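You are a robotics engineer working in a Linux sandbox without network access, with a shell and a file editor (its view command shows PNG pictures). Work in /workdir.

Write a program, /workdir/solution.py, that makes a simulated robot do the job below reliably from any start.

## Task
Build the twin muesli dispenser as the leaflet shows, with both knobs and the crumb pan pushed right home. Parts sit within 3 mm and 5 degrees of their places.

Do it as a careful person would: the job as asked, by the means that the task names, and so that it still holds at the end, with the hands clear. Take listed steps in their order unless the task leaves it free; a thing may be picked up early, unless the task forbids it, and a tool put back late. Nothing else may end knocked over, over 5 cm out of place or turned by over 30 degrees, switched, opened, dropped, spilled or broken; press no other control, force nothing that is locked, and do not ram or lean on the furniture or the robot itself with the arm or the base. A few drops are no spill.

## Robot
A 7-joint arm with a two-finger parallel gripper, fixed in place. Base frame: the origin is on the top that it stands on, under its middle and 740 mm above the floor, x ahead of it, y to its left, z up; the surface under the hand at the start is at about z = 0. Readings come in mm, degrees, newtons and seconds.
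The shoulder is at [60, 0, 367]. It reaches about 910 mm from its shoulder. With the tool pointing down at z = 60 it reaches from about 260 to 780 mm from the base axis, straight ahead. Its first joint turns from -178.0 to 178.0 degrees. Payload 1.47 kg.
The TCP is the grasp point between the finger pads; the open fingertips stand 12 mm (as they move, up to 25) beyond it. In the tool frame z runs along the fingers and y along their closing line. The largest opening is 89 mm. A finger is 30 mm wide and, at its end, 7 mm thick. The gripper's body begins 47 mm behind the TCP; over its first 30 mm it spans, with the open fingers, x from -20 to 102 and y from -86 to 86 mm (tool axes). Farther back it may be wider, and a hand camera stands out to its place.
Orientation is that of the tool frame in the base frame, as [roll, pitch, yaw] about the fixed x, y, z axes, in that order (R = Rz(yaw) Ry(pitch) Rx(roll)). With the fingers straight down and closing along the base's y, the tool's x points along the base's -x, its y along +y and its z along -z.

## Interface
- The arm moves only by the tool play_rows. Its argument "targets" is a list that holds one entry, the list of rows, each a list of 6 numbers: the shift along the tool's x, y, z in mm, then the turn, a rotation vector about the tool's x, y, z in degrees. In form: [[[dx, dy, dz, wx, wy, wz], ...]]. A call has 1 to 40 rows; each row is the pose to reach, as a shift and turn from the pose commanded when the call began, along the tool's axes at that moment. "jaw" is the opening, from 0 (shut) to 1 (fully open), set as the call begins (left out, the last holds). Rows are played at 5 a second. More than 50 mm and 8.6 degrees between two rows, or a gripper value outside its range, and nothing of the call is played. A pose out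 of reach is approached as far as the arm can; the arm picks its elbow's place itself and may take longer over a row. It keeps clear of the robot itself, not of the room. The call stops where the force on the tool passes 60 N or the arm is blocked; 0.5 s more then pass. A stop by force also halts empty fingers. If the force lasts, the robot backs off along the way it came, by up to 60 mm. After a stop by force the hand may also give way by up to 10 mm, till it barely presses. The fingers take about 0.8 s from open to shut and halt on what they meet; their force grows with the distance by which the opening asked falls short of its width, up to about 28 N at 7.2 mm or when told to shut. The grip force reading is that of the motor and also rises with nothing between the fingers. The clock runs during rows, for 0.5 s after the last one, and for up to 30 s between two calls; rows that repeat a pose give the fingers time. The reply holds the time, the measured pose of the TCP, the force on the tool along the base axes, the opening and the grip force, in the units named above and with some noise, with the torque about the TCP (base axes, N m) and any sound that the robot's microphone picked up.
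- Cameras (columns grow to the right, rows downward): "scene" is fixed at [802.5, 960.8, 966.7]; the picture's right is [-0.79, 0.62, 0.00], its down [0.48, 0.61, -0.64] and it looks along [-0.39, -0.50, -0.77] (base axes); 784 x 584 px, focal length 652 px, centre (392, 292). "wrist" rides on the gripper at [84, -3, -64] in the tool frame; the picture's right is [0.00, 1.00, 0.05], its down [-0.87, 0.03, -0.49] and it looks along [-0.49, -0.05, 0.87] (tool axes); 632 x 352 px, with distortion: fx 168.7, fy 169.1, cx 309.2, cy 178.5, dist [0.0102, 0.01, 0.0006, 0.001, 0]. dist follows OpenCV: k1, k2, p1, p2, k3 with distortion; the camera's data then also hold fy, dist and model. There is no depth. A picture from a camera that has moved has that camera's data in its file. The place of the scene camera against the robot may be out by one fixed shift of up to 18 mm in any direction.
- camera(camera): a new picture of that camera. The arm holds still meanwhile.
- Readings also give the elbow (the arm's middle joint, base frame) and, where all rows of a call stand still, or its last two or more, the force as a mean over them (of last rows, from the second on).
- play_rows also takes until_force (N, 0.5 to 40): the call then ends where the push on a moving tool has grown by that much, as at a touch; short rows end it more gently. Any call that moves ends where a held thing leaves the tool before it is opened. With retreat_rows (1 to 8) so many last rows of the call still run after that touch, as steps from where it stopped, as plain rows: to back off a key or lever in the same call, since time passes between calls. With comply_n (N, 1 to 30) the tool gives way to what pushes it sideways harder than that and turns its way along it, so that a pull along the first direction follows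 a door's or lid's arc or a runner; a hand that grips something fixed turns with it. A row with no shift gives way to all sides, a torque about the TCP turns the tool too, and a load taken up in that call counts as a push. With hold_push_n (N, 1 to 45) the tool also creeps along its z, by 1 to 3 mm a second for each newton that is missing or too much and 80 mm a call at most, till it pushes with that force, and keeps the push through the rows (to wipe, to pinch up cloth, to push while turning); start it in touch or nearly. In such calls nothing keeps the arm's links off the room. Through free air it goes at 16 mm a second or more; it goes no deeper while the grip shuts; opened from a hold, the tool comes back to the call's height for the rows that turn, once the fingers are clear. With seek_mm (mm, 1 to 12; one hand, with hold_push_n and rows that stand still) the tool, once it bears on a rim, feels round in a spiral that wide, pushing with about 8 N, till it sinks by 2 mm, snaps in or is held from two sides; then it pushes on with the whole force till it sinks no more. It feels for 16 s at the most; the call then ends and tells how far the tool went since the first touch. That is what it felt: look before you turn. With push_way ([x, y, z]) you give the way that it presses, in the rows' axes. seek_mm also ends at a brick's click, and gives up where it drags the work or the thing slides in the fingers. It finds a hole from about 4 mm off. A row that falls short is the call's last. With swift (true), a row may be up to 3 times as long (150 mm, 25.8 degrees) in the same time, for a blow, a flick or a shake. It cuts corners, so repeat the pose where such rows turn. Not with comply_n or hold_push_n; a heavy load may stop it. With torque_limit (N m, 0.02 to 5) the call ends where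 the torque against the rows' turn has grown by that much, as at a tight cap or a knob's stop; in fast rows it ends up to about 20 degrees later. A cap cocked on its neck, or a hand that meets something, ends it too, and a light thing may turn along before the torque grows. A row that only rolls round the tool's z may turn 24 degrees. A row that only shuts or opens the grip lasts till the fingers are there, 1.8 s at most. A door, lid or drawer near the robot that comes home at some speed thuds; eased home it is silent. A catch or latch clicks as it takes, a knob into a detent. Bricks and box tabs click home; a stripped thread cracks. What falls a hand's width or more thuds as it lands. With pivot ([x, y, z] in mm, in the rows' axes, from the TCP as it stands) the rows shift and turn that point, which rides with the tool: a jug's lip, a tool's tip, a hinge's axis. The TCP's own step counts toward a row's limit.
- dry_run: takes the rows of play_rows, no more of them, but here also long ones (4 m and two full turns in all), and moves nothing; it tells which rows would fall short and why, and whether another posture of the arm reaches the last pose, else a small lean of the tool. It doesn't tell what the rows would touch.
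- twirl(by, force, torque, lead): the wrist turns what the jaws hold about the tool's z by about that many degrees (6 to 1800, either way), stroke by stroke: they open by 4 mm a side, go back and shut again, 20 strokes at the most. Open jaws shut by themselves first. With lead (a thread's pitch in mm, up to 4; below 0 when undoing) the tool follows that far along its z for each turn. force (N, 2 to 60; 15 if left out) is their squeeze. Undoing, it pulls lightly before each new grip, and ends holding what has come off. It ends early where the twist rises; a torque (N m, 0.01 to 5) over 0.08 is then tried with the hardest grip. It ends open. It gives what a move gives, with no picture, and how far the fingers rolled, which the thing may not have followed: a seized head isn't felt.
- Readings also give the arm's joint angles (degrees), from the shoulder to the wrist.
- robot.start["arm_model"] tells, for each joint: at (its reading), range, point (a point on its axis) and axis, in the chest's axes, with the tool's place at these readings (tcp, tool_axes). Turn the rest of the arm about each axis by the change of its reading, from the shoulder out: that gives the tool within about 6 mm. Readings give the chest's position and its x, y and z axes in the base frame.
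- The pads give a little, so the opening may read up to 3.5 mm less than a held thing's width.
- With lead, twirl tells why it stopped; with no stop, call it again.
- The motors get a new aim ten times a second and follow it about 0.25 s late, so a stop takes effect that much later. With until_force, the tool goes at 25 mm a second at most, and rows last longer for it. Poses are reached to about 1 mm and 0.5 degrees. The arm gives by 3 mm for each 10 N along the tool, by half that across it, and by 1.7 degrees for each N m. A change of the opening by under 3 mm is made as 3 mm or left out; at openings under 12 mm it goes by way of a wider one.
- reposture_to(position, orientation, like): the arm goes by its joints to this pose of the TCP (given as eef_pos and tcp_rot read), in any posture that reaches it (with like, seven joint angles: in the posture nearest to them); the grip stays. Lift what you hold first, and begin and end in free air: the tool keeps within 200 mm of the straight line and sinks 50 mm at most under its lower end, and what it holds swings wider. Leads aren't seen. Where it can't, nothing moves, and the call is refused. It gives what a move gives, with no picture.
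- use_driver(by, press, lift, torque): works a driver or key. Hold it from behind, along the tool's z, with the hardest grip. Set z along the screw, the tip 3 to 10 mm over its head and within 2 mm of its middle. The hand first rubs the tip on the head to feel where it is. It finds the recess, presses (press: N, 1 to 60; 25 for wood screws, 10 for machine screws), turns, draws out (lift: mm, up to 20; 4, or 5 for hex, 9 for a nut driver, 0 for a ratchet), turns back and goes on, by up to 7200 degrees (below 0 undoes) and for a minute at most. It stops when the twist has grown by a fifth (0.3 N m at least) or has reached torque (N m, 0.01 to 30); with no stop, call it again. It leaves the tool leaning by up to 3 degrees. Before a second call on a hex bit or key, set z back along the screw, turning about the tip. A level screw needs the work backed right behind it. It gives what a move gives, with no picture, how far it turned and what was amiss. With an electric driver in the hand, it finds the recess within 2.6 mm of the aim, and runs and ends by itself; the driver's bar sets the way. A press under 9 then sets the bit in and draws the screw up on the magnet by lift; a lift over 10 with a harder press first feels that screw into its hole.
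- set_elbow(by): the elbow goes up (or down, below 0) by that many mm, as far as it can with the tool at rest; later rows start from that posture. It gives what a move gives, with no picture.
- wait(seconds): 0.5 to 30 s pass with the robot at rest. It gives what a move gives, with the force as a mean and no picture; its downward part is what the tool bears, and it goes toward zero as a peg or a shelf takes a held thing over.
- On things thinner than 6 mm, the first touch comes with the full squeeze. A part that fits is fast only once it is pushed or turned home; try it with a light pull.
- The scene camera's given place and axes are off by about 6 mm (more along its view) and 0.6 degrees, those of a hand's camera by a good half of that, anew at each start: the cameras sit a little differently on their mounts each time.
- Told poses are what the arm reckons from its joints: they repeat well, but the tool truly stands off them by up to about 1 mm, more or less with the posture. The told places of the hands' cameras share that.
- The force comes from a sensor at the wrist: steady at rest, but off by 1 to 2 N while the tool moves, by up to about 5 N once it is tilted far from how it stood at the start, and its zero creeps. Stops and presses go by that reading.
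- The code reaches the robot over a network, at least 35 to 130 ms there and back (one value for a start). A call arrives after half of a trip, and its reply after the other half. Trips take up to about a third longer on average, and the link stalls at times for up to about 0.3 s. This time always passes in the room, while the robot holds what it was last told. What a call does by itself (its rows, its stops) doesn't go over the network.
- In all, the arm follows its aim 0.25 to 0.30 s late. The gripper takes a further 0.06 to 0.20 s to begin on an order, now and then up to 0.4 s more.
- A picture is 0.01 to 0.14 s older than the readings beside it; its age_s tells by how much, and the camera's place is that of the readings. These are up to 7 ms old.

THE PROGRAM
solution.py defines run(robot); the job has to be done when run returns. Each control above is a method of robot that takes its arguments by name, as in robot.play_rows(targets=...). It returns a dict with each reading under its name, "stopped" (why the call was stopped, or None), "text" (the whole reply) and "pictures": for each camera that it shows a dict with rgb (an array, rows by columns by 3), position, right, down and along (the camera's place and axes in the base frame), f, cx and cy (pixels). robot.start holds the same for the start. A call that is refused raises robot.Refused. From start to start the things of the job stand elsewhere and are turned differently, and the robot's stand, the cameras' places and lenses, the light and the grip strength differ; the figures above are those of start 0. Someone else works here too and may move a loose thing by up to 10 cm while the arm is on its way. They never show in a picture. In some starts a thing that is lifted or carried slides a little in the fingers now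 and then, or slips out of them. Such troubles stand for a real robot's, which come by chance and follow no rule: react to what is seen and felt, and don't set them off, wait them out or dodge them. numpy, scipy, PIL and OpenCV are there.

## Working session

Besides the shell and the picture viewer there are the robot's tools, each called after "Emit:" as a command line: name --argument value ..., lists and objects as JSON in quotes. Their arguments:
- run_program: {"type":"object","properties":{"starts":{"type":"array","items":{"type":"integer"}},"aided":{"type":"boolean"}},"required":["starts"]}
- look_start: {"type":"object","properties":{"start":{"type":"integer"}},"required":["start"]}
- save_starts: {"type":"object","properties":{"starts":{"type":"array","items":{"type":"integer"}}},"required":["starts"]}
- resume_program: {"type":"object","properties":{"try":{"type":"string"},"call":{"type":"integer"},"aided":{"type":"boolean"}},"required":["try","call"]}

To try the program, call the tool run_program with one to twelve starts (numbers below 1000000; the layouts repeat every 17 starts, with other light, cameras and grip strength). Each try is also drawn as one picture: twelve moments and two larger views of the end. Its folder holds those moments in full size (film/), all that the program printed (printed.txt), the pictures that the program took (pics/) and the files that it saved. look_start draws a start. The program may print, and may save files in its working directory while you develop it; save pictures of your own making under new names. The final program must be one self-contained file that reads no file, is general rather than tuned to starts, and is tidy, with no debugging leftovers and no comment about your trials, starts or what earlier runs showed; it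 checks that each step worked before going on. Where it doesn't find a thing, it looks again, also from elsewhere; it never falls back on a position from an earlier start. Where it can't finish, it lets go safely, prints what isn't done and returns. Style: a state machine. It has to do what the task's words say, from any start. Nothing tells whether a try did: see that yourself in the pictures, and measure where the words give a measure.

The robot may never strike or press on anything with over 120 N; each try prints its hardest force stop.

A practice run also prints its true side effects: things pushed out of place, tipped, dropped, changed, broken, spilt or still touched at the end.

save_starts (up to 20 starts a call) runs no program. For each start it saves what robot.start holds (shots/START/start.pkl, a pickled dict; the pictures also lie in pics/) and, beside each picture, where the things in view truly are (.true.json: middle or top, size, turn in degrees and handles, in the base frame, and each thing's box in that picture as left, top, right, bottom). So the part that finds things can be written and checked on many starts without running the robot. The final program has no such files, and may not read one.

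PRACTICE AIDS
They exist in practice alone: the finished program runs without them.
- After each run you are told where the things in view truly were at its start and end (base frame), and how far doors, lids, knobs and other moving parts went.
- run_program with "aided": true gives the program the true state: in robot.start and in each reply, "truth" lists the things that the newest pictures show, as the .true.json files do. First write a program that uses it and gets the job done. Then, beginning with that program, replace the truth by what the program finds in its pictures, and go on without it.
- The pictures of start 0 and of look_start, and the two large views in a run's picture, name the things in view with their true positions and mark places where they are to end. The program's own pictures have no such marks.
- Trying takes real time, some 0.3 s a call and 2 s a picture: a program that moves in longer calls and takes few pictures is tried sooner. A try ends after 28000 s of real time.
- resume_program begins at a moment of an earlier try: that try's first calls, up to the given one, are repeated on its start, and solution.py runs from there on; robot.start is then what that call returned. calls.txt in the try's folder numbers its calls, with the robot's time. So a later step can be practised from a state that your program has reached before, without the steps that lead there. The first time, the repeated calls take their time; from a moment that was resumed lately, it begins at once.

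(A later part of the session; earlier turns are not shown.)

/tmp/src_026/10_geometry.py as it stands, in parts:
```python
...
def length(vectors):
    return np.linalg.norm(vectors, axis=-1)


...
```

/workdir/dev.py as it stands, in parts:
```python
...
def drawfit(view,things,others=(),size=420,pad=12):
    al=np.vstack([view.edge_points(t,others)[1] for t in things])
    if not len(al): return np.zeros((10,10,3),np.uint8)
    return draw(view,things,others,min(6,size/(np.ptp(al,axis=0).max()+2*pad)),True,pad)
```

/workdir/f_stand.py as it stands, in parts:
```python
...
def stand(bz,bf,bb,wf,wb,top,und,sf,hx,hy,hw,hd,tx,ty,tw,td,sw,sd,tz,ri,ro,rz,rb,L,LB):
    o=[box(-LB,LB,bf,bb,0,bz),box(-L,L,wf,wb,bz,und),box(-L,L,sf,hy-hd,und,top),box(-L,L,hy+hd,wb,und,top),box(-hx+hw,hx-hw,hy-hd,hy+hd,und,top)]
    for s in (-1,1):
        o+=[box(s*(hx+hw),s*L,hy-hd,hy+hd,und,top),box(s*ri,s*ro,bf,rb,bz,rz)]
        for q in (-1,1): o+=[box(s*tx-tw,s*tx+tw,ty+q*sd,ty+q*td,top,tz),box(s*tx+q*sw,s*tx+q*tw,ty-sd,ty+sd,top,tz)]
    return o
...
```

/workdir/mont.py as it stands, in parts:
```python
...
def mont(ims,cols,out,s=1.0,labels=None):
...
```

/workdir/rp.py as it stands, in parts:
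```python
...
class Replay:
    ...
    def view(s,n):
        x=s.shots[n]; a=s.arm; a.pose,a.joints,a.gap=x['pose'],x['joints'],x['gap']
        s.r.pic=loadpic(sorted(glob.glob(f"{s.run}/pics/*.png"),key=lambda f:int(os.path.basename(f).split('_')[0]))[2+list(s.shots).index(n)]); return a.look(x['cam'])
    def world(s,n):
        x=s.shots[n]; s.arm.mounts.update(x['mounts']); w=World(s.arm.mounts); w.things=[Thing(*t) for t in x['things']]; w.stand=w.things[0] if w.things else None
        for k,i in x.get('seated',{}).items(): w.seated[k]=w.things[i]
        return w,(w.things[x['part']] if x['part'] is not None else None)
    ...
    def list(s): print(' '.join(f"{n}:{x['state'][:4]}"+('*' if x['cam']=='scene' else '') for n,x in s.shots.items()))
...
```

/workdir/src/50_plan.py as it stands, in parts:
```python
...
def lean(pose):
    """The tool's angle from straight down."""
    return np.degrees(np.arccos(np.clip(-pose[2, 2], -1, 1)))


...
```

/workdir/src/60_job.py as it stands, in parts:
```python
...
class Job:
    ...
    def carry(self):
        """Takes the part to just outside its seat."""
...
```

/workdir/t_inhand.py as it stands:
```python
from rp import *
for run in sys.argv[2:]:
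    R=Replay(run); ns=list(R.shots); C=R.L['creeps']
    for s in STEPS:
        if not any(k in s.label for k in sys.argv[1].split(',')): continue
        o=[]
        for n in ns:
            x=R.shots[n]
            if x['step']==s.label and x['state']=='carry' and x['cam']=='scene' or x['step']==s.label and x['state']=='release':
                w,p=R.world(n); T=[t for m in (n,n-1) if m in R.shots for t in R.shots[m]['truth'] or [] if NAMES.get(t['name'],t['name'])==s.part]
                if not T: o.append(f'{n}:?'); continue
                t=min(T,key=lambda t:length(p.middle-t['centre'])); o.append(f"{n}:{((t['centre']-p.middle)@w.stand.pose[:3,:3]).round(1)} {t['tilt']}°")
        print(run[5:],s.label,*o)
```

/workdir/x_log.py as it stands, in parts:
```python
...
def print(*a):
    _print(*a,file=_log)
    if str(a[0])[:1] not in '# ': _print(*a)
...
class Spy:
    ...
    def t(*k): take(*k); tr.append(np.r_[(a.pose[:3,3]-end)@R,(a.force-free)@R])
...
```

```bash
cd /workdir; grep -E 'sway|centre' runs/030_*/log.txt | sed -E 's/runs.030_start//; s/.log.txt//; s/off.*centre/centre/' | awk '{printf "%s | ", $0} END{print ""}' | sed 's/insert>RELE //g; s/steady>WITH  //g'; awk '/== (left|right) knob/{f=1} f' runs/030_start53/log.txt | cut -c1-190 | sed -E 's/ Fmax [^)]*//g' | grep -vE 'release>|withdraw>' | head -60
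```

```text
52:#216 centre(0.6,-0.6,-0.6,-0.3,-0.3,0.3,-0.3) | 52:#218 sway 0.6/[1] | 52:#280 centre(0.6,-0.6,-0.6,-0.6,0.6,0.5,-0.7) | 52:#282 sway 1.0/[0] | 52:#587 sway 1.8/[0] | 52:#600 sway 1.1/[0] | 53:#170 centre(0.5,-0.5,-0.5,0.5,-0.3,0.3,0.3) | 53:#172 sway 0.1/[0] | 53:#234 centre(0.5,-0.5,-0.5,-0.5,0.4,-0.3,-0.2) | 53:#236 sway 0.5/[0] | 53:#543 sway 0.1/[0] | 53:#559 sway -0.5/[0] | 56:#234 centre(0.6,-0.6,-0.5,-0.5,0.1) | 56:#236 sway -0.3/[0] | 56:#300 centre(0.6,-0.6,-0.6,0.2,0.1) | 56:#302 sway -0.4/[0] | 56:#615 sway -0.1/[0] | 56:#630 sway -0.2/[0] | 58:#167 centre(0.6,-0.6,-0.8,0.1) | 58:#189 sway 5.7/[5] centre(0.7,-0.7,-0.6,0.5,-0.5,-0.5,0.5) sway -1.2/[0] | 58:#250 centre(0.6,-0.6,-0.7,0) | 58:#252 sway -0.5/[0] | 58:#552 sway -0.2/[0] | 58:#565 sway -0.4/[0] | 62:#207 centre(0.5,-0.5,-0.6,-0.6,0.5,0.5,-0.5) | 62:#209 sway 0.1/[1] | 62:#265 centre(0.6,-0.6,-0.6,0.3,0.3,0) | 62:#267 sway -0.0/[0] | 62:#577 sway 1.2/[0] | 62:#593 sway 1.9/[0] | 66:#186 centre(0.5,-0.5,-0.7,0.2,0.2) | 66:#188 sway -0.3/[0] | 66:#257 centre(0.4,-0.4,-0.6,0.4,0.4,-0.2,-0.2) | 66:#297 sway -5.2/[3] centre(1.4,-1.4,-0.3,0.1) sway -2.7/[0] centre(1,-1,-0.8,-0.2) sway -0.9/[0] | 66:#861 sway -0.7/[0] | 66:#879 sway 1.1/[0] | 
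#440 choose>APPR == right knob cost 24 w30 lean 0,0  cpu6
#449 approach>GRAS  knob[0,0.4,-0.1|55] knob[-0.3,0.1,0.2|67] knob[-0.6,0.5,0.1|65]
#452 grasp>CARR gap 30.4 
#459 carry>INSE  held[0,-0.2,-0.5|56] stand[-0.2,0.4,0.1|70] held[0,-0.1,-0.5|58] stand[0.1,0.1,-0.1|69]
#480 insert>RELE off 0.3,0.8,1.1 creep(-1)
#486 check>CHOO  stand[0,-0.4,0.1|73] seated[1,0.7,-0.8,1.3,0,-0.5|53]
#486 choose>APPR == left knob cost 36 w30 lean 0,0 
#499 approach>GRAS  knob[-0.1,0.1,0.1|55] knob[-0.1,0,0|59] knob[-0.2,0.5,0|58]
#502 grasp>CARR gap 30.4 
#509 carry>INSE  held[0,0,-0.4|55] stand[0.2,0.1,-0.1|68] held[0,-0.6,-0.3|58] stand[0.2,0.4,0.1|69]
#529 insert>RELE off 0.3,1.2,0.8 creep(-1.1)
#535 check>CHOO  stand[-0.3,-0.3,0|71] seated[-0.1,0.6,-1.2,1.7,0,0.7|58]
#535 choose>REVI  
#542 revisit>STEA  stand[-0.4,0.1,0|69]
#543 steady>WITH  sway 0.1/[0]
#548 check>CHOO  stand[-0.1,-0.1,0|69] seated[-0.2,0.1,0.2,0,0.1,-0.3|61]
#548 choose>REVI  
#558 revisit>STEA  stand[0.5,-0.1,0.1|67]
#559 steady>WITH  sway -0.5/[0]
#564 check>CHOO  stand[0,-0.2,0|70] seated[-0.6,-0.2,-0.3,0,0,0.2|70]
#564 choose>APPR == left hopper cost 3 w3 lean 0,0 
#577 approach>GRAS  hopp[-0.2,-0.1,0.1|51] hopp[-0.2,-0.1,0.1|50] hopp[0,0.1,-0.1|48]
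#580 grasp>CARR gap 2.8 
#587 carry>INSE  held[0,0.1,0|49] stand[-0.1,0.5,0|63] held[0,-0.2,-0.3|52] stand[-0.2,-1.3,0|60]
    #597 play_rows stopped in row 3: it sank and bears again, or is held from two sides;  {'the tool went since the first touch': [-2.3, -1.2, -13.5]} F [-0.7, 0.3, -1.5]
#599 insert>RELE off 0.8,1.6,0.2 creep(14) SEEK(-2.2,-1.1,-14) creep(0.2)
#605 check>CHOO  stand[0.2,0.5,0|63] seated[0.2,0.4,0.8,0,-0.1,0.4|54]
#605 choose>APPR == right hopper cost 10 w3 lean 0,0 
#618 approach>GRAS  hopp[0.1,0.2,-0.1|59] hopp[-0.3,0,-0.1|62] hopp[-0.2,0.1,-0.1|59]
#621 grasp>CARR gap 2.8 
#630 carry>INSE  held[0,0,0.2|47] stand[0.1,0.5,-0.1|71] held[0,-0.4,0.2|49] stand[0.2,-0.3,0|66]
#647 insert>RELE off 0.6,-0.9,0.4 creep(0.2)
#653 check>CHOO  stand[-0.2,0.4,0|70] seated[-0.1,-0.2,0.5,-0.1,0,0.4|48]
#653 choose>APPR == right lid cost 1 w21 lean 0,0 
#666 approach>GRAS  lid[0.1,0.1,0|79] lid[0,0.1,-0.1|52] lid[-0.1,0.1,0|57]
#669 grasp>CARR gap 20.8 
#677 carry>INSE  held[0,0.1,-0.5|66] stand[0,0.1,0|70] held[0,-0.1,-0.7|64] stand[0.8,0.2,-0.2|65]
#691 insert>RELE off 0.2,-0.5,1.3 creep(1.3)
#697 check>CHOO  stand[-0.8,-0.1,0.2|70] seated[0.4,-0.3,0.2,-0.4,0.5,-0.2|75]
#697 choose>APPR == left lid cost 24 w21 lean 15,15 
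#710 approach>GRAS  lid[0.2,-0.1,-0.2|81] lid[0,0.2,0.2|71] lid[0,0,0|59]
#713 grasp>CARR gap 20.8 
#720 carry>INSE  held[-0.1,0.3,-0.4|69] stand[0,0,0.1|69] held[0,-0.3,-0.3|70] stand[-140,-8.8,0.8|43]
#740 insert>None off -0.2,0.2,-9.8 creep(None)
INSERT: the lid does not go in
    #742 play_rows  {'heard': 'thud, thud, thud, thud'} F [-0.5, 0.4, -1.0]
#743 recover>CARR  
#746 carry>None  held[0.1,-0.3,-0.3|73] stand[140,11,-0.7|54]
CARRY: the stand or the part has shifted
#747 recover>CARR  
#753 carry>INSE  held[0,-0.2,-0.2|64] stand[0.1,-0.1,0|66] held[0.1,-0.4,-0.4|70] stand[0,0,0|20]
#773 insert>None off -1.1,1,-10 creep(None)
INSERT: the lid does not go in
#776 recover>CARR  
#783 carry>INSE  held[0.1,-0.4,-0.4|73] held[0,-0.1,-0.4|72]
#801 insert>RELE off -0.2,-0.2,0 creep(0)
#807 check>RECO  lid[-5.7,-8.8,0.1|83]
#808 recover>CHOO  
#808 choose>APPR == left lid cost 24 w21 lean 15,15 
#820 approach>GRAS  lid[0,-0.1,-0.1|81] lid[-0.1,0.1,0.1|70] lid[0,0,-0.1|55]
```

View /workdir/runs/030_start53/film.png

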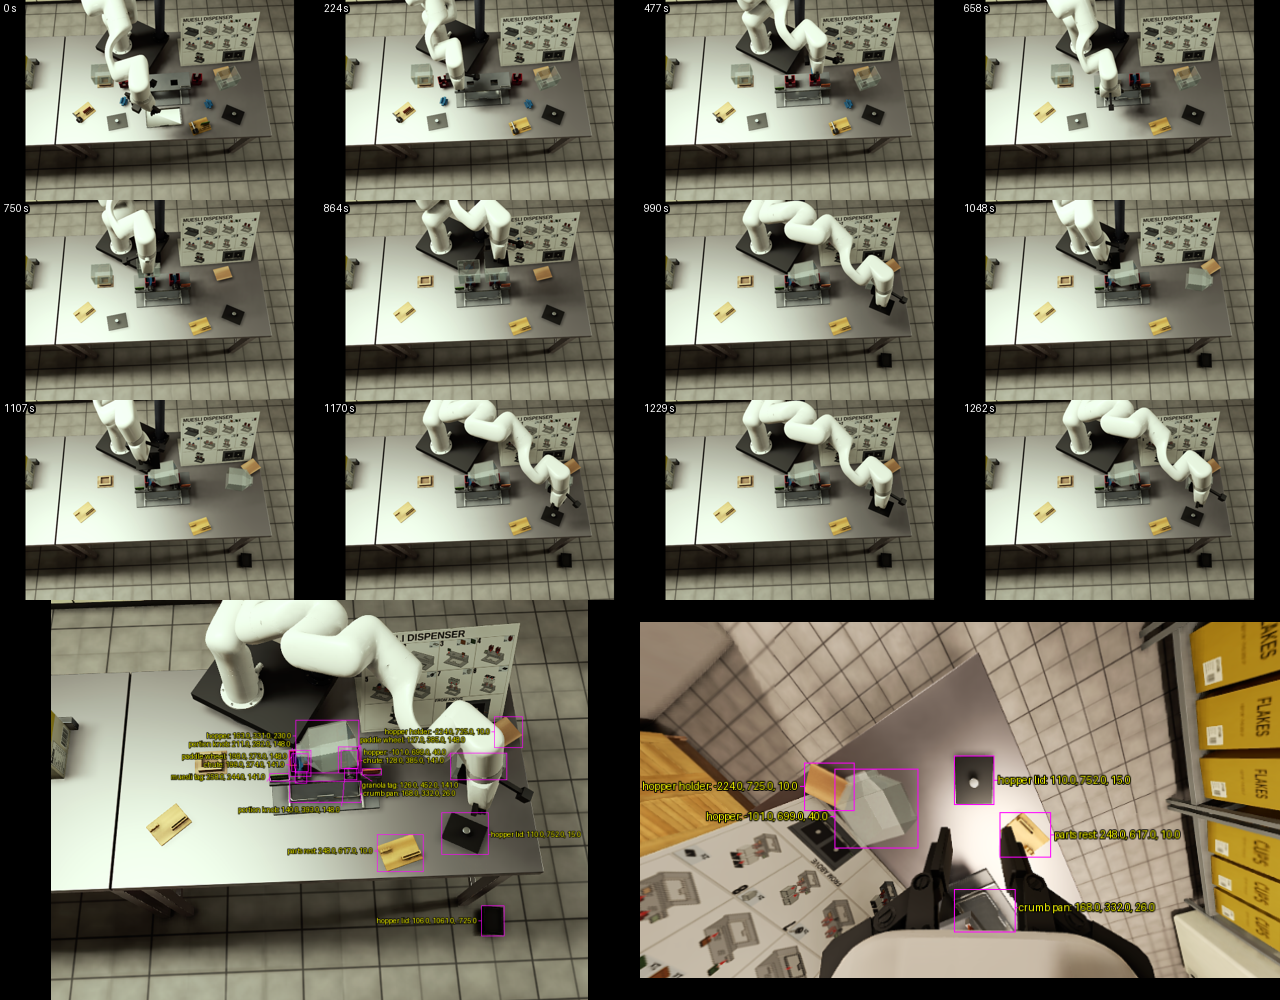

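```bash
cd /workdir; cat > lg.sh <<'E'
# lg.sh RUN from to
awk -v a=$2 -v b=$3 '/^ *#[0-9]/{n=$1; sub("#","",n); n+=0} n>=a && n<=b' runs/*$1/log.txt | sed -E 's/ Fmax [^)]*//g; s/stopped in row 3: it sank.*touch.:/seek/' | grep -vE 'release>|withdraw>|grasp>CARR' | cut -c1-${4:-190}
E
sh lg.sh 030_start66 0 140; echo ...; sh lg.sh 030_start66 480 850
```

```text
#44 survey>SEAR   cpu9
#61 search>CHOO hopper:2mm|49 hopper:2mm|45 missing []  cpu118
#61 choose>APPR == crumb pan cost 8 w4 lean 0,0 
#67 approach>None pan:29mm|37 missing [] pan[0.5,-1.7,0.1|58] pan[-58,-42,13|37]
APPROACH: the pan is not where it was
#68 recover>CHOO  
#68 choose>APPR == crumb pan cost 8 w4 lean 0,0 
#72 approach>None  missing [] pan[-6,28,-12|61]
APPROACH: the pan is not where it was
#72 recover>CHOO  
#72 choose>APPR == crumb pan cost 8 w4 lean 0,0 
#84 approach>GRAS  pan[0.1,0.4,-0.1|63] pan[0.2,0.8,-0.2|60] pan[0.2,0.5,-0.1|58]
#94 carry>INSE  held[0,-1.6,-0.2|52] stand[-0.4,0.1,-0.1|58] held[0,-1.6,0|57] stand[0,0,0|34]
#105 insert>RELE off 0.4,-0.3,2 creep(1.9)
#132 push>CHEC  stand[0,1.2,-0.2|57] creep(1.1)
#134 check>CHOO  stand[0,-0.2,0|62] seated[0.8,-0.7,1.4,1.6,0.2,0.7|57]
#134 choose>APPR == muesli tag cost 9 w4 lean 0,0 
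...
#494 insert>RELE off -0.5,0.1,0.3 creep(0.3)
#500 check>CHOO  stand[0.1,0.1,0|72] seated[1.4,-0.6,3,-0.7,-0.2,-0.4|58]
#500 choose>APPR == right knob cost 29 w31 lean 0,0  cpu8
#510 approach>GRAS  knob[0.1,0,0.2|63] knob[-0.3,0.3,-0.4|68] knob[0,0.3,-0.1|53]
#519 carry>INSE  held[0,0,0.4|42] stand[0.3,0.2,0|68] held[0,-0.2,0.3|47] stand[-0.1,0.9,0.1|73]
#595 insert>RELE off -1.2,-2,1.7 creep(44) creep(41) creep(34) creep(25) creep(20) creep(12) creep(2)
    #596 play_rows  {'heard': 'thud'} F [-0.5, -0.6, -0.1]
#625 push>CHEC  stand[6,35,7.9|49] creep(None)
the right knob does not sit right
#632 check>PUSH  stand[0,0.7,0|70] seated[-1.7,-3.3,0.7,0.1,0,-0.9|8] seated[0.1,-4.7,-2.2,-0.3,-15,-0.4|10]
#653 push>CHEC  stand[0,0.1,0|70] creep(None)
the right knob does not sit right
#660 check>PUSH  stand[0,0,0|71] seated[-0.1,-7.9,-2.2,1.4,15,-0.4|6] seated[-0.1,-3.3,-0.6,1.9,0,0.8|9]
#680 push>CHEC  stand[0,0,0|71] creep(None)
the right knob does not sit right
#687 check>PUSH  stand[-0.2,-0.1,0|71] seated[-1.2,-11,0,0.5,0,-0.9|8] seated[-0.5,-4.4,2,0.9,-0.1,-0.2|9]
#707 push>CHEC  stand[0,0,0|71] creep(None)
the right knob does not sit right
#714 check>RECO  stand[0.1,-0.1,0|71] seated[0.1,-8,-2.1,1.6,15,-0.3|10] seated[0.2,-5.2,-0.8,0.2,-15,-0.4|8]
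#714 recover>SEAR  
#745 search>CHOO wheel:3mm|49 knob:2mm|37 hopper:2mm|49 missing []  cpu26
#745 choose>APPR == left knob cost 39 w31 lean 15,15  cpu10
#758 approach>GRAS  knob[0.1,0.2,-0.2|51] knob[-0.2,0.3,-0.2|60] knob[-0.2,0.8,-0.1|56]
#768 carry>INSE  held[-0.2,-0.8,-0.7|42] stand[0.2,-0.2,-0.1|70] held[-0.2,-0.7,-1.1|45] stand[-0.1,0.5,0.1|71]
#790 insert>RELE off -0.8,2.6,0.7 creep(-2.8)
#796 check>CHOO  stand[-0.2,1.2,-0.4|71] seated[-0.4,0.1,-0.5,0.9,-0.1,0.7|56]
#796 choose>APPR == right knob cost 54 w31 lean 0,0 
#808 approach>GRAS  knob[0,-0.5,-0.2|68] knob[0.2,-0.6,-0.1|67] knob[-0.2,0.4,-0.2|60]
#818 carry>INSE  held[0,-1.1,-0.2|43] stand[0,-0.5,0.1|63] held[0,0.4,0|48] stand[-0.3,-0.2,0.1|60]
#844 insert>RELE off -0.4,5,2.5 creep(-4.7)
#850 check>CHOO  stand[0.1,3.3,0.6|71] seated[0.3,-0.1,-0.1,2.1,0,-0.3|57]
#850 choose>REVI  
```

```bash
cd /workdir; export OMP_NUM_THREADS=1; python3 t_inhand.py knob runs/030_start66; cat > t2.py <<'E'
from rp import *
R=Replay('030_start66')
for n in (516,519,598,815,818):
    if n in R.shots: print(n,[(t['name'],t['centre'],t['yaw'],t['tilt'],t['foot_top_z']) for t in R.shots[n]['truth'] if t['centre'][2]>50 and ('knob' in t['name'] or 'wheel' in t['name'] or 'stand' in t['name'])])
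k=0
for n,l,tr in R.L['creeps']:
    if l and 'right knob' in l and (n<560 or n>800): print(n,l); print(tr[-14:].round(1).T)
ims=[]
for n in (518,519):
    w,p=R.world(n); v=R.view(n); ims.append(drawfit(v,[p,w.seated['right wheel']],w.things,500))
mont(ims,2,'v/a.png')
E
python3 t2.py
```

```text
030_start66 left knob 765:[ 0.4 -0.8  1.4] 90° 768:[ 0.6 -0.4  1.2] 90°
030_start66 right knob 516:[ 0.1  0.5 -1.4] 87° 519:[ 0.5  0.7 -1.2] 87° 815:[0.3 0.8 0.1] 88° 818:[0.5 1.  0.5] 88°
516 [('paddle wheel', [386.0, -101.0, 146.0], -146.0, 90, [126.0, 165.0]), ('portion knob', [423.0, -160.0, 188.0], 34.0, 87, [170.0, 206.0]), ('paddle wheel', [276.0, -176.0, 146.0], -146.0, 90, [126.0, 165.0]), ('dispenser stand', [336.0, -146.0, 61.0], 34.0, 0, [-6.0, 128.0])]
519 [('paddle wheel', [386.0, -101.0, 146.0], -146.0, 90, [126.0, 165.0]), ('portion knob', [424.0, -159.0, 143.0], 34.0, 87, [125.0, 160.0]), ('paddle wheel', [276.0, -176.0, 146.0], -146.0, 90, [126.0, 165.0]), ('dispenser stand', [336.0, -146.0, 61.0], 34.0, 0, [-6.0, 128.0])]
598 [('paddle wheel', [359.0, -62.0, 146.0], -138.0, 90, [126.0, 165.0]), ('paddle wheel', [261.0, -152.0, 146.0], -138.0, 90, [126.0, 165.0]), ('dispenser stand', [317.0, -115.0, 61.0], 42.0, 0, [-6.0, 128.0])]
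815 [('paddle wheel', [358.0, -61.0, 146.0], -139.0, 90, [126.0, 165.0]), ('portion knob', [404.0, -115.0, 189.0], 41.0, 88, [172.0, 206.0]), ('paddle wheel', [258.0, -149.0, 146.0], -139.0, 90, [126.0, 165.0]), ('portion knob', [268.0, -161.0, 145.0], 41.0, 91, [129.0, 162.0]), ('dispenser stand', [315.0, -114.0, 61.0], 41.0, 0, [-6.0, 128.0])]
818 [('paddle wheel', [358.0, -61.0, 146.0], -139.0, 90, [126.0, 165.0]), ('portion knob', [404.0, -115.0, 144.0], 41.0, 88, [127.0, 161.0]), ('paddle wheel', [258.0, -149.0, 146.0], -139.0, 90, [126.0, 165.0]), ('portion knob', [268.0, -161.0, 145.0], 41.0, 91, [129.0, 162.0]), ('dispenser stand', [315.0, -114.0, 61.0], 41.0, 0, [-6.0, 128.0])]
526 right knob
[[ -0.   -0.2  -0.2   0.    0.2]
 [-50.7 -48.6 -46.3 -45.  -44. ]
 [  0.   -0.2   0.5   0.5   0.6]
 [  0.1   0.2   0.4   0.4   0.4]
 [  0.1   0.2  -1.9  -1.9  -1.9]
 [ -0.5  -0.2   0.4   0.5   0.5]]
534 right knob
[[  0.8   0.4   0.5   0.5]
 [-45.2 -43.5 -42.2 -41.1]
 [ -1.6  -1.1  -1.4  -1.4]
 [  0.    0.6   0.6   0.4]
 [ -0.1  -2.1  -1.6  -1.9]
 [ -0.3   0.3   0.    0.5]]
544 right knob
[[ -0.4   0.5   0.4  -0.    0.1   0.1]
 [-41.5 -40.  -38.6 -36.6 -35.4 -34.1]
 [  0.7   1.6   0.4   1.1   0.9   1. ]
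 [  0.4   0.6   0.2   0.3   0.5   0. ]
 [  0.1  -2.   -0.8  -1.7  -1.3  -1.6]
 [ -0.2   0.4  -0.1   0.3   0.    0.2]]
558 right knob
[[  1.4   1.5   1.4   1.4   1.7   1.6   1.6   1.7   1.8   1.9]
 [-34.9 -34.  -32.9 -31.4 -30.5 -28.9 -28.9 -27.7 -26.9 -25.4]
 [  0.2   0.3  -0.3  -0.5  -0.4  -0.5  -0.6   0.   -0.1   0.3]
 [  0.3   0.2   0.4   0.4   0.4   0.3   0.4   0.7   0.4   0.4]
 [ -0.1  -1.8  -1.6  -1.1  -1.7  -1.4  -1.1  -1.9  -1.6  -1.5]
 [ -0.5   0.1   0.5   0.1   0.2  -0.2  -0.5   0.2  -0.1   0.2]]
843 right knob
[[ -0.4  -0.4  -0.2  -0.1  -0.5   0.   -0.3  -0.3  -0.1   0.3  -0.1   0.1   0.4   0.1]
 [-37.6 -35.3 -33.3 -31.4 -22.7 -14.6  -7.2  -1.    0.2   1.5   1.9   3.1   4.5   4.7]
 [  1.3   1.3   1.2   1.6   1.3   1.4   1.5   1.4   1.5   1.3   1.4   2.    2.    2.4]
 [ -0.5   0.5  -0.2  -0.1  -0.3   0.1   0.    0.2  -0.   -0.2   0.3   0.5  -0.4   0.5]
 [ -0.2  -0.5  -0.4  -0.2  -0.   -0.1  -0.1  -0.1   0.1   0.1  -0.3  -2.   -1.2  -1.9]
 [  0.5   0.3   0.3   0.2   0.1  -0.2   0.2  -0.1  -0.1   0.1   0.2   0.9   0.8   0.7]]
```

View /workdir/v/a.png

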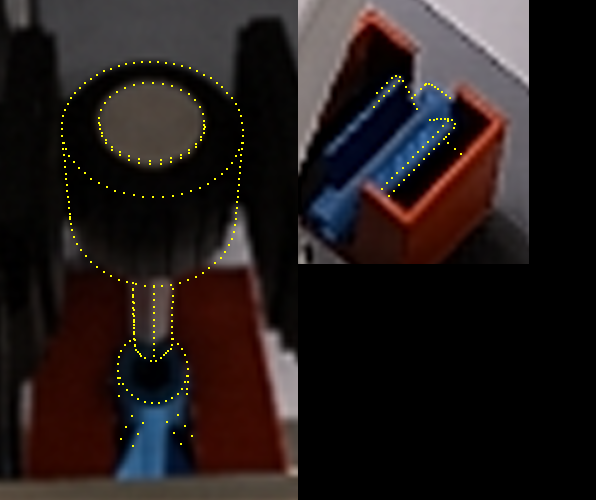

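```bash
cd /workdir; export OMP_NUM_THREADS=1; cat > t_knob.py <<'E'
from rp import *
for run in sorted(glob.glob(sys.argv[1]+'/log.pkl')):
    R=Replay(run[:-8]); C=R.L.get('creeps',[]); before=None; prev=None; ns=list(R.shots)
    for i,(n,x) in enumerate(R.shots.items()):
        if 'knob' not in (x['step'] or '') or x['part'] is None: continue
        w,p=R.world(n); T=[t for m in (n,n-1) if m in R.shots for t in R.shots[m]['truth'] or [] if 'knob' in t['name'] and length(p.middle-t['centre'])<15]
        if not T: continue
        t=T[0]
        if x['state']=='approach': before=t['tilt'],((t['centre']-p.middle)@p.pose[:3,1]).round(1),(t['centre']-p.middle)[2].round(1)
        if x['state']=='carry' and x['cam']=='scene' and (i+1==len(ns) or ns[i+1]>n+10):
            nxt=ns[i+1] if i+1<len(ns) else 9999; c=[c for c in C if n<c[0]<nxt]
            h=x['hold']; pad=carry(h,(0,0,15))[1]
            print(run[5:16],n,f"pad y {pad:.1f} lean {lean(x['pose']):.0f} before",*before,'held',t['tilt'],f"believed {90+np.degrees(p.pose[2,1]):.1f}",((t['centre']-p.middle)@w.stand.pose[:3,:3]).round(1),'creeps',len(c),'rubs',sum((k[2][:,4]<-1).sum() for k in c if len(k[2])))
E
python3 t_knob.py 'runs/0[23]*'
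```

```text
022_start34 492 pad y 3.3 lean 0 before 90 -0.9 0.6 held 90 believed 89.9 [-0.2 -0.9  0.6] creeps 1 rubs 2
022_start34 541 pad y 2.8 lean 0 before 90 0.3 0.2 held 90 believed 90.1 [ 0.2 -0.4  0.4] creeps 1 rubs 2
022_start39 447 pad y 3.1 lean 0 before 90 0.1 0.6 held 90 believed 90.1 [-0.2  0.1 -0.1] creeps 1 rubs 2
022_start39 495 pad y 2.5 lean 0 before 90 -0.1 0.3 held 90 believed 90.0 [ 0.2 -0.2  0.2] creeps 1 rubs 1
024_start38 504 pad y 2.6 lean 0 before 90 -0.1 1.1 held 90 believed 90.0 [-0.5  0.2  1.7] creeps 1 rubs 2
024_start38 598 pad y 2.3 lean 0 before 90 0.9 0.6 held 90 believed 89.9 [-0.4  1.   1.2] creeps 1 rubs 1
024_start42 495 pad y 2.3 lean 1 before 90 -0.7 2.1 held 89 believed 89.9 [-0.2 -0.2  0.4] creeps 3 rubs 10
024_start42 559 pad y 2.3 lean 0 before 90 -0.0 2.2 held 90 believed 89.9 [ 0.6 -0.2  2.5] creeps 1 rubs 4
024_start46 503 pad y 3.3 lean 0 before 90 -0.3 0.4 held 90 believed 89.8 [ 0.5 -0.3  1.1] creeps 1 rubs 2
024_start47 576 pad y 3.4 lean 0 before 90 0.5 0.8 held 90 believed 89.8 [-0.5  0.3  1.2] creeps 1 rubs 1
024_start50 487 pad y 2.1 lean 0 before 90 0.5 0.6 held 90 believed 89.9 [-0.5 -0.1  0.7] creeps 1 rubs 3
024_start50 539 pad y 3.0 lean 0 before 90 -0.1 0.9 held 90 believed 89.8 [-0.8  0.1  0.7] creeps 1 rubs 3
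026_start37 528 pad y 2.8 lean 0 before 90 -0.2 0.7 held 90 believed 89.9 [0.2 0.  1.4] creeps 1 rubs 1
026_start37 577 pad y 3.1 lean 0 before 90 0.3 1.0 held 90 believed 89.8 [0.2 0.3 2.1] creeps 1 rubs 4
026_start40 442 pad y 2.9 lean 0 before 90 -0.3 1.2 held 90 believed 90.0 [-0.4 -0.5  0.6] creeps 1 rubs 1
026_start40 491 pad y 3.1 lean 0 before 90 0.2 0.1 held 90 believed 89.9 [0.4 0.5 0.5] creeps 1 rubs 1
026_start42 533 pad y 3.0 lean 0 before 90 -0.5 2.1 held 89 believed 89.8 [ 0.4 -0.8 -0.7] creeps 1 rubs 2
026_start42 579 pad y 2.3 lean 1 before 90 -0.8 1.4 held 89 believed 90.0 [ 0.3 -0.3  1.1] creeps 1 rubs 2
026_start43 422 pad y 3.0 lean 0 before 90 -0.3 0.9 held 90 believed 90.0 [0.4 0.2 1. ] creeps 1 rubs 2
026_start43 469 pad y 2.5 lean 15 before 90 -0.4 1.2 held 90 believed 90.0 [-0.1 -1.   1. ] creeps 2 rubs 4
026_start44 443 pad y 2.1 lean 15 before 90 -0.4 1.2 held 90 believed 90.0 [ 0.3 -0.8  1.3] creeps 1 rubs 2
026_start44 491 pad y 2.3 lean 1 before 90 -0.0 0.9 held 89 believed 90.2 [-1.8  0.5 -0.7] creeps 3 rubs 11
026_start48 477 pad y 3.4 lean 0 before 90 0.5 0.8 held 90 believed 90.1 [-0.   0.7  0.3] creeps 1 rubs 1
026_start48 525 pad y 3.7 lean 0 before 90 0.9 0.5 held 90 believed 90.0 [-0.1  0.4  0.8] creeps 1 rubs 1
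030_start52 503 pad y 1.3 lean 0 before 90 -0.7 0.6 held 90 believed 89.9 [-0.5  0.2  1.1] creeps 1 rubs 1
030_start52 550 pad y 1.2 lean 15 before 90 -0.0 0.4 held 90 believed 89.9 [-0.8 -0.4  0.6] creeps 1 rubs 1
030_start53 459 pad y -0.2 lean 0 before 90 1.6 0.5 held 90 believed 90.0 [-0.6 -0.4  0.1] creeps 1 rubs 2
030_start53 509 pad y -0.2 lean 0 before 90 0.4 0.9 held 90 believed 89.8 [-0.4  0.2  0.6] creeps 1 rubs 1
030_start56 530 pad y 0.3 lean 0 before 90 -0.6 0.9 held 90 believed 89.8 [-0.1 -0.4  0.9] creeps 1 rubs 2
030_start56 580 pad y -1.0 lean 15 before 90 -0.5 1.4 held 90 believed 90.0 [-0.3 -1.8  2. ] creeps 1 rubs 2
030_start58 472 pad y -0.8 lean 15 before 90 0.0 0.8 held 90 believed 89.9 [-0.1  0.3  0.4] creeps 1 rubs 2
030_start58 520 pad y 0.3 lean 0 before 90 0.3 0.7 held 90 believed 90.1 [-0.4  0.2  0.3] creeps 1 rubs 1
030_start62 489 pad y 1.2 lean 0 before 90 -0.2 1.5 held 90 believed 90.0 [ 0.6 -0.6  1.4] creeps 1 rubs 2
030_start62 539 pad y -0.8 lean 15 before 90 -0.9 1.4 held 90 believed 89.9 [-0.5 -0.7  1.5] creeps 1 rubs 2
030_start66 519 pad y 0.6 lean 0 before 90 -0.1 1.6 held 87 believed 90.3 [ 0.5  0.7 -1.2] creeps 7 rubs 39
030_start66 768 pad y -0.6 lean 15 before 90 0.8 1.8 held 90 believed 90.0 [ 0.6 -0.4  1.2] creeps 1 rubs 3
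030_start66 818 pad y 1.7 lean 0 before 90 -0.4 1.4 held 88 believed 89.8 [0.5 1.  0.5] creeps 1 rubs 6
```

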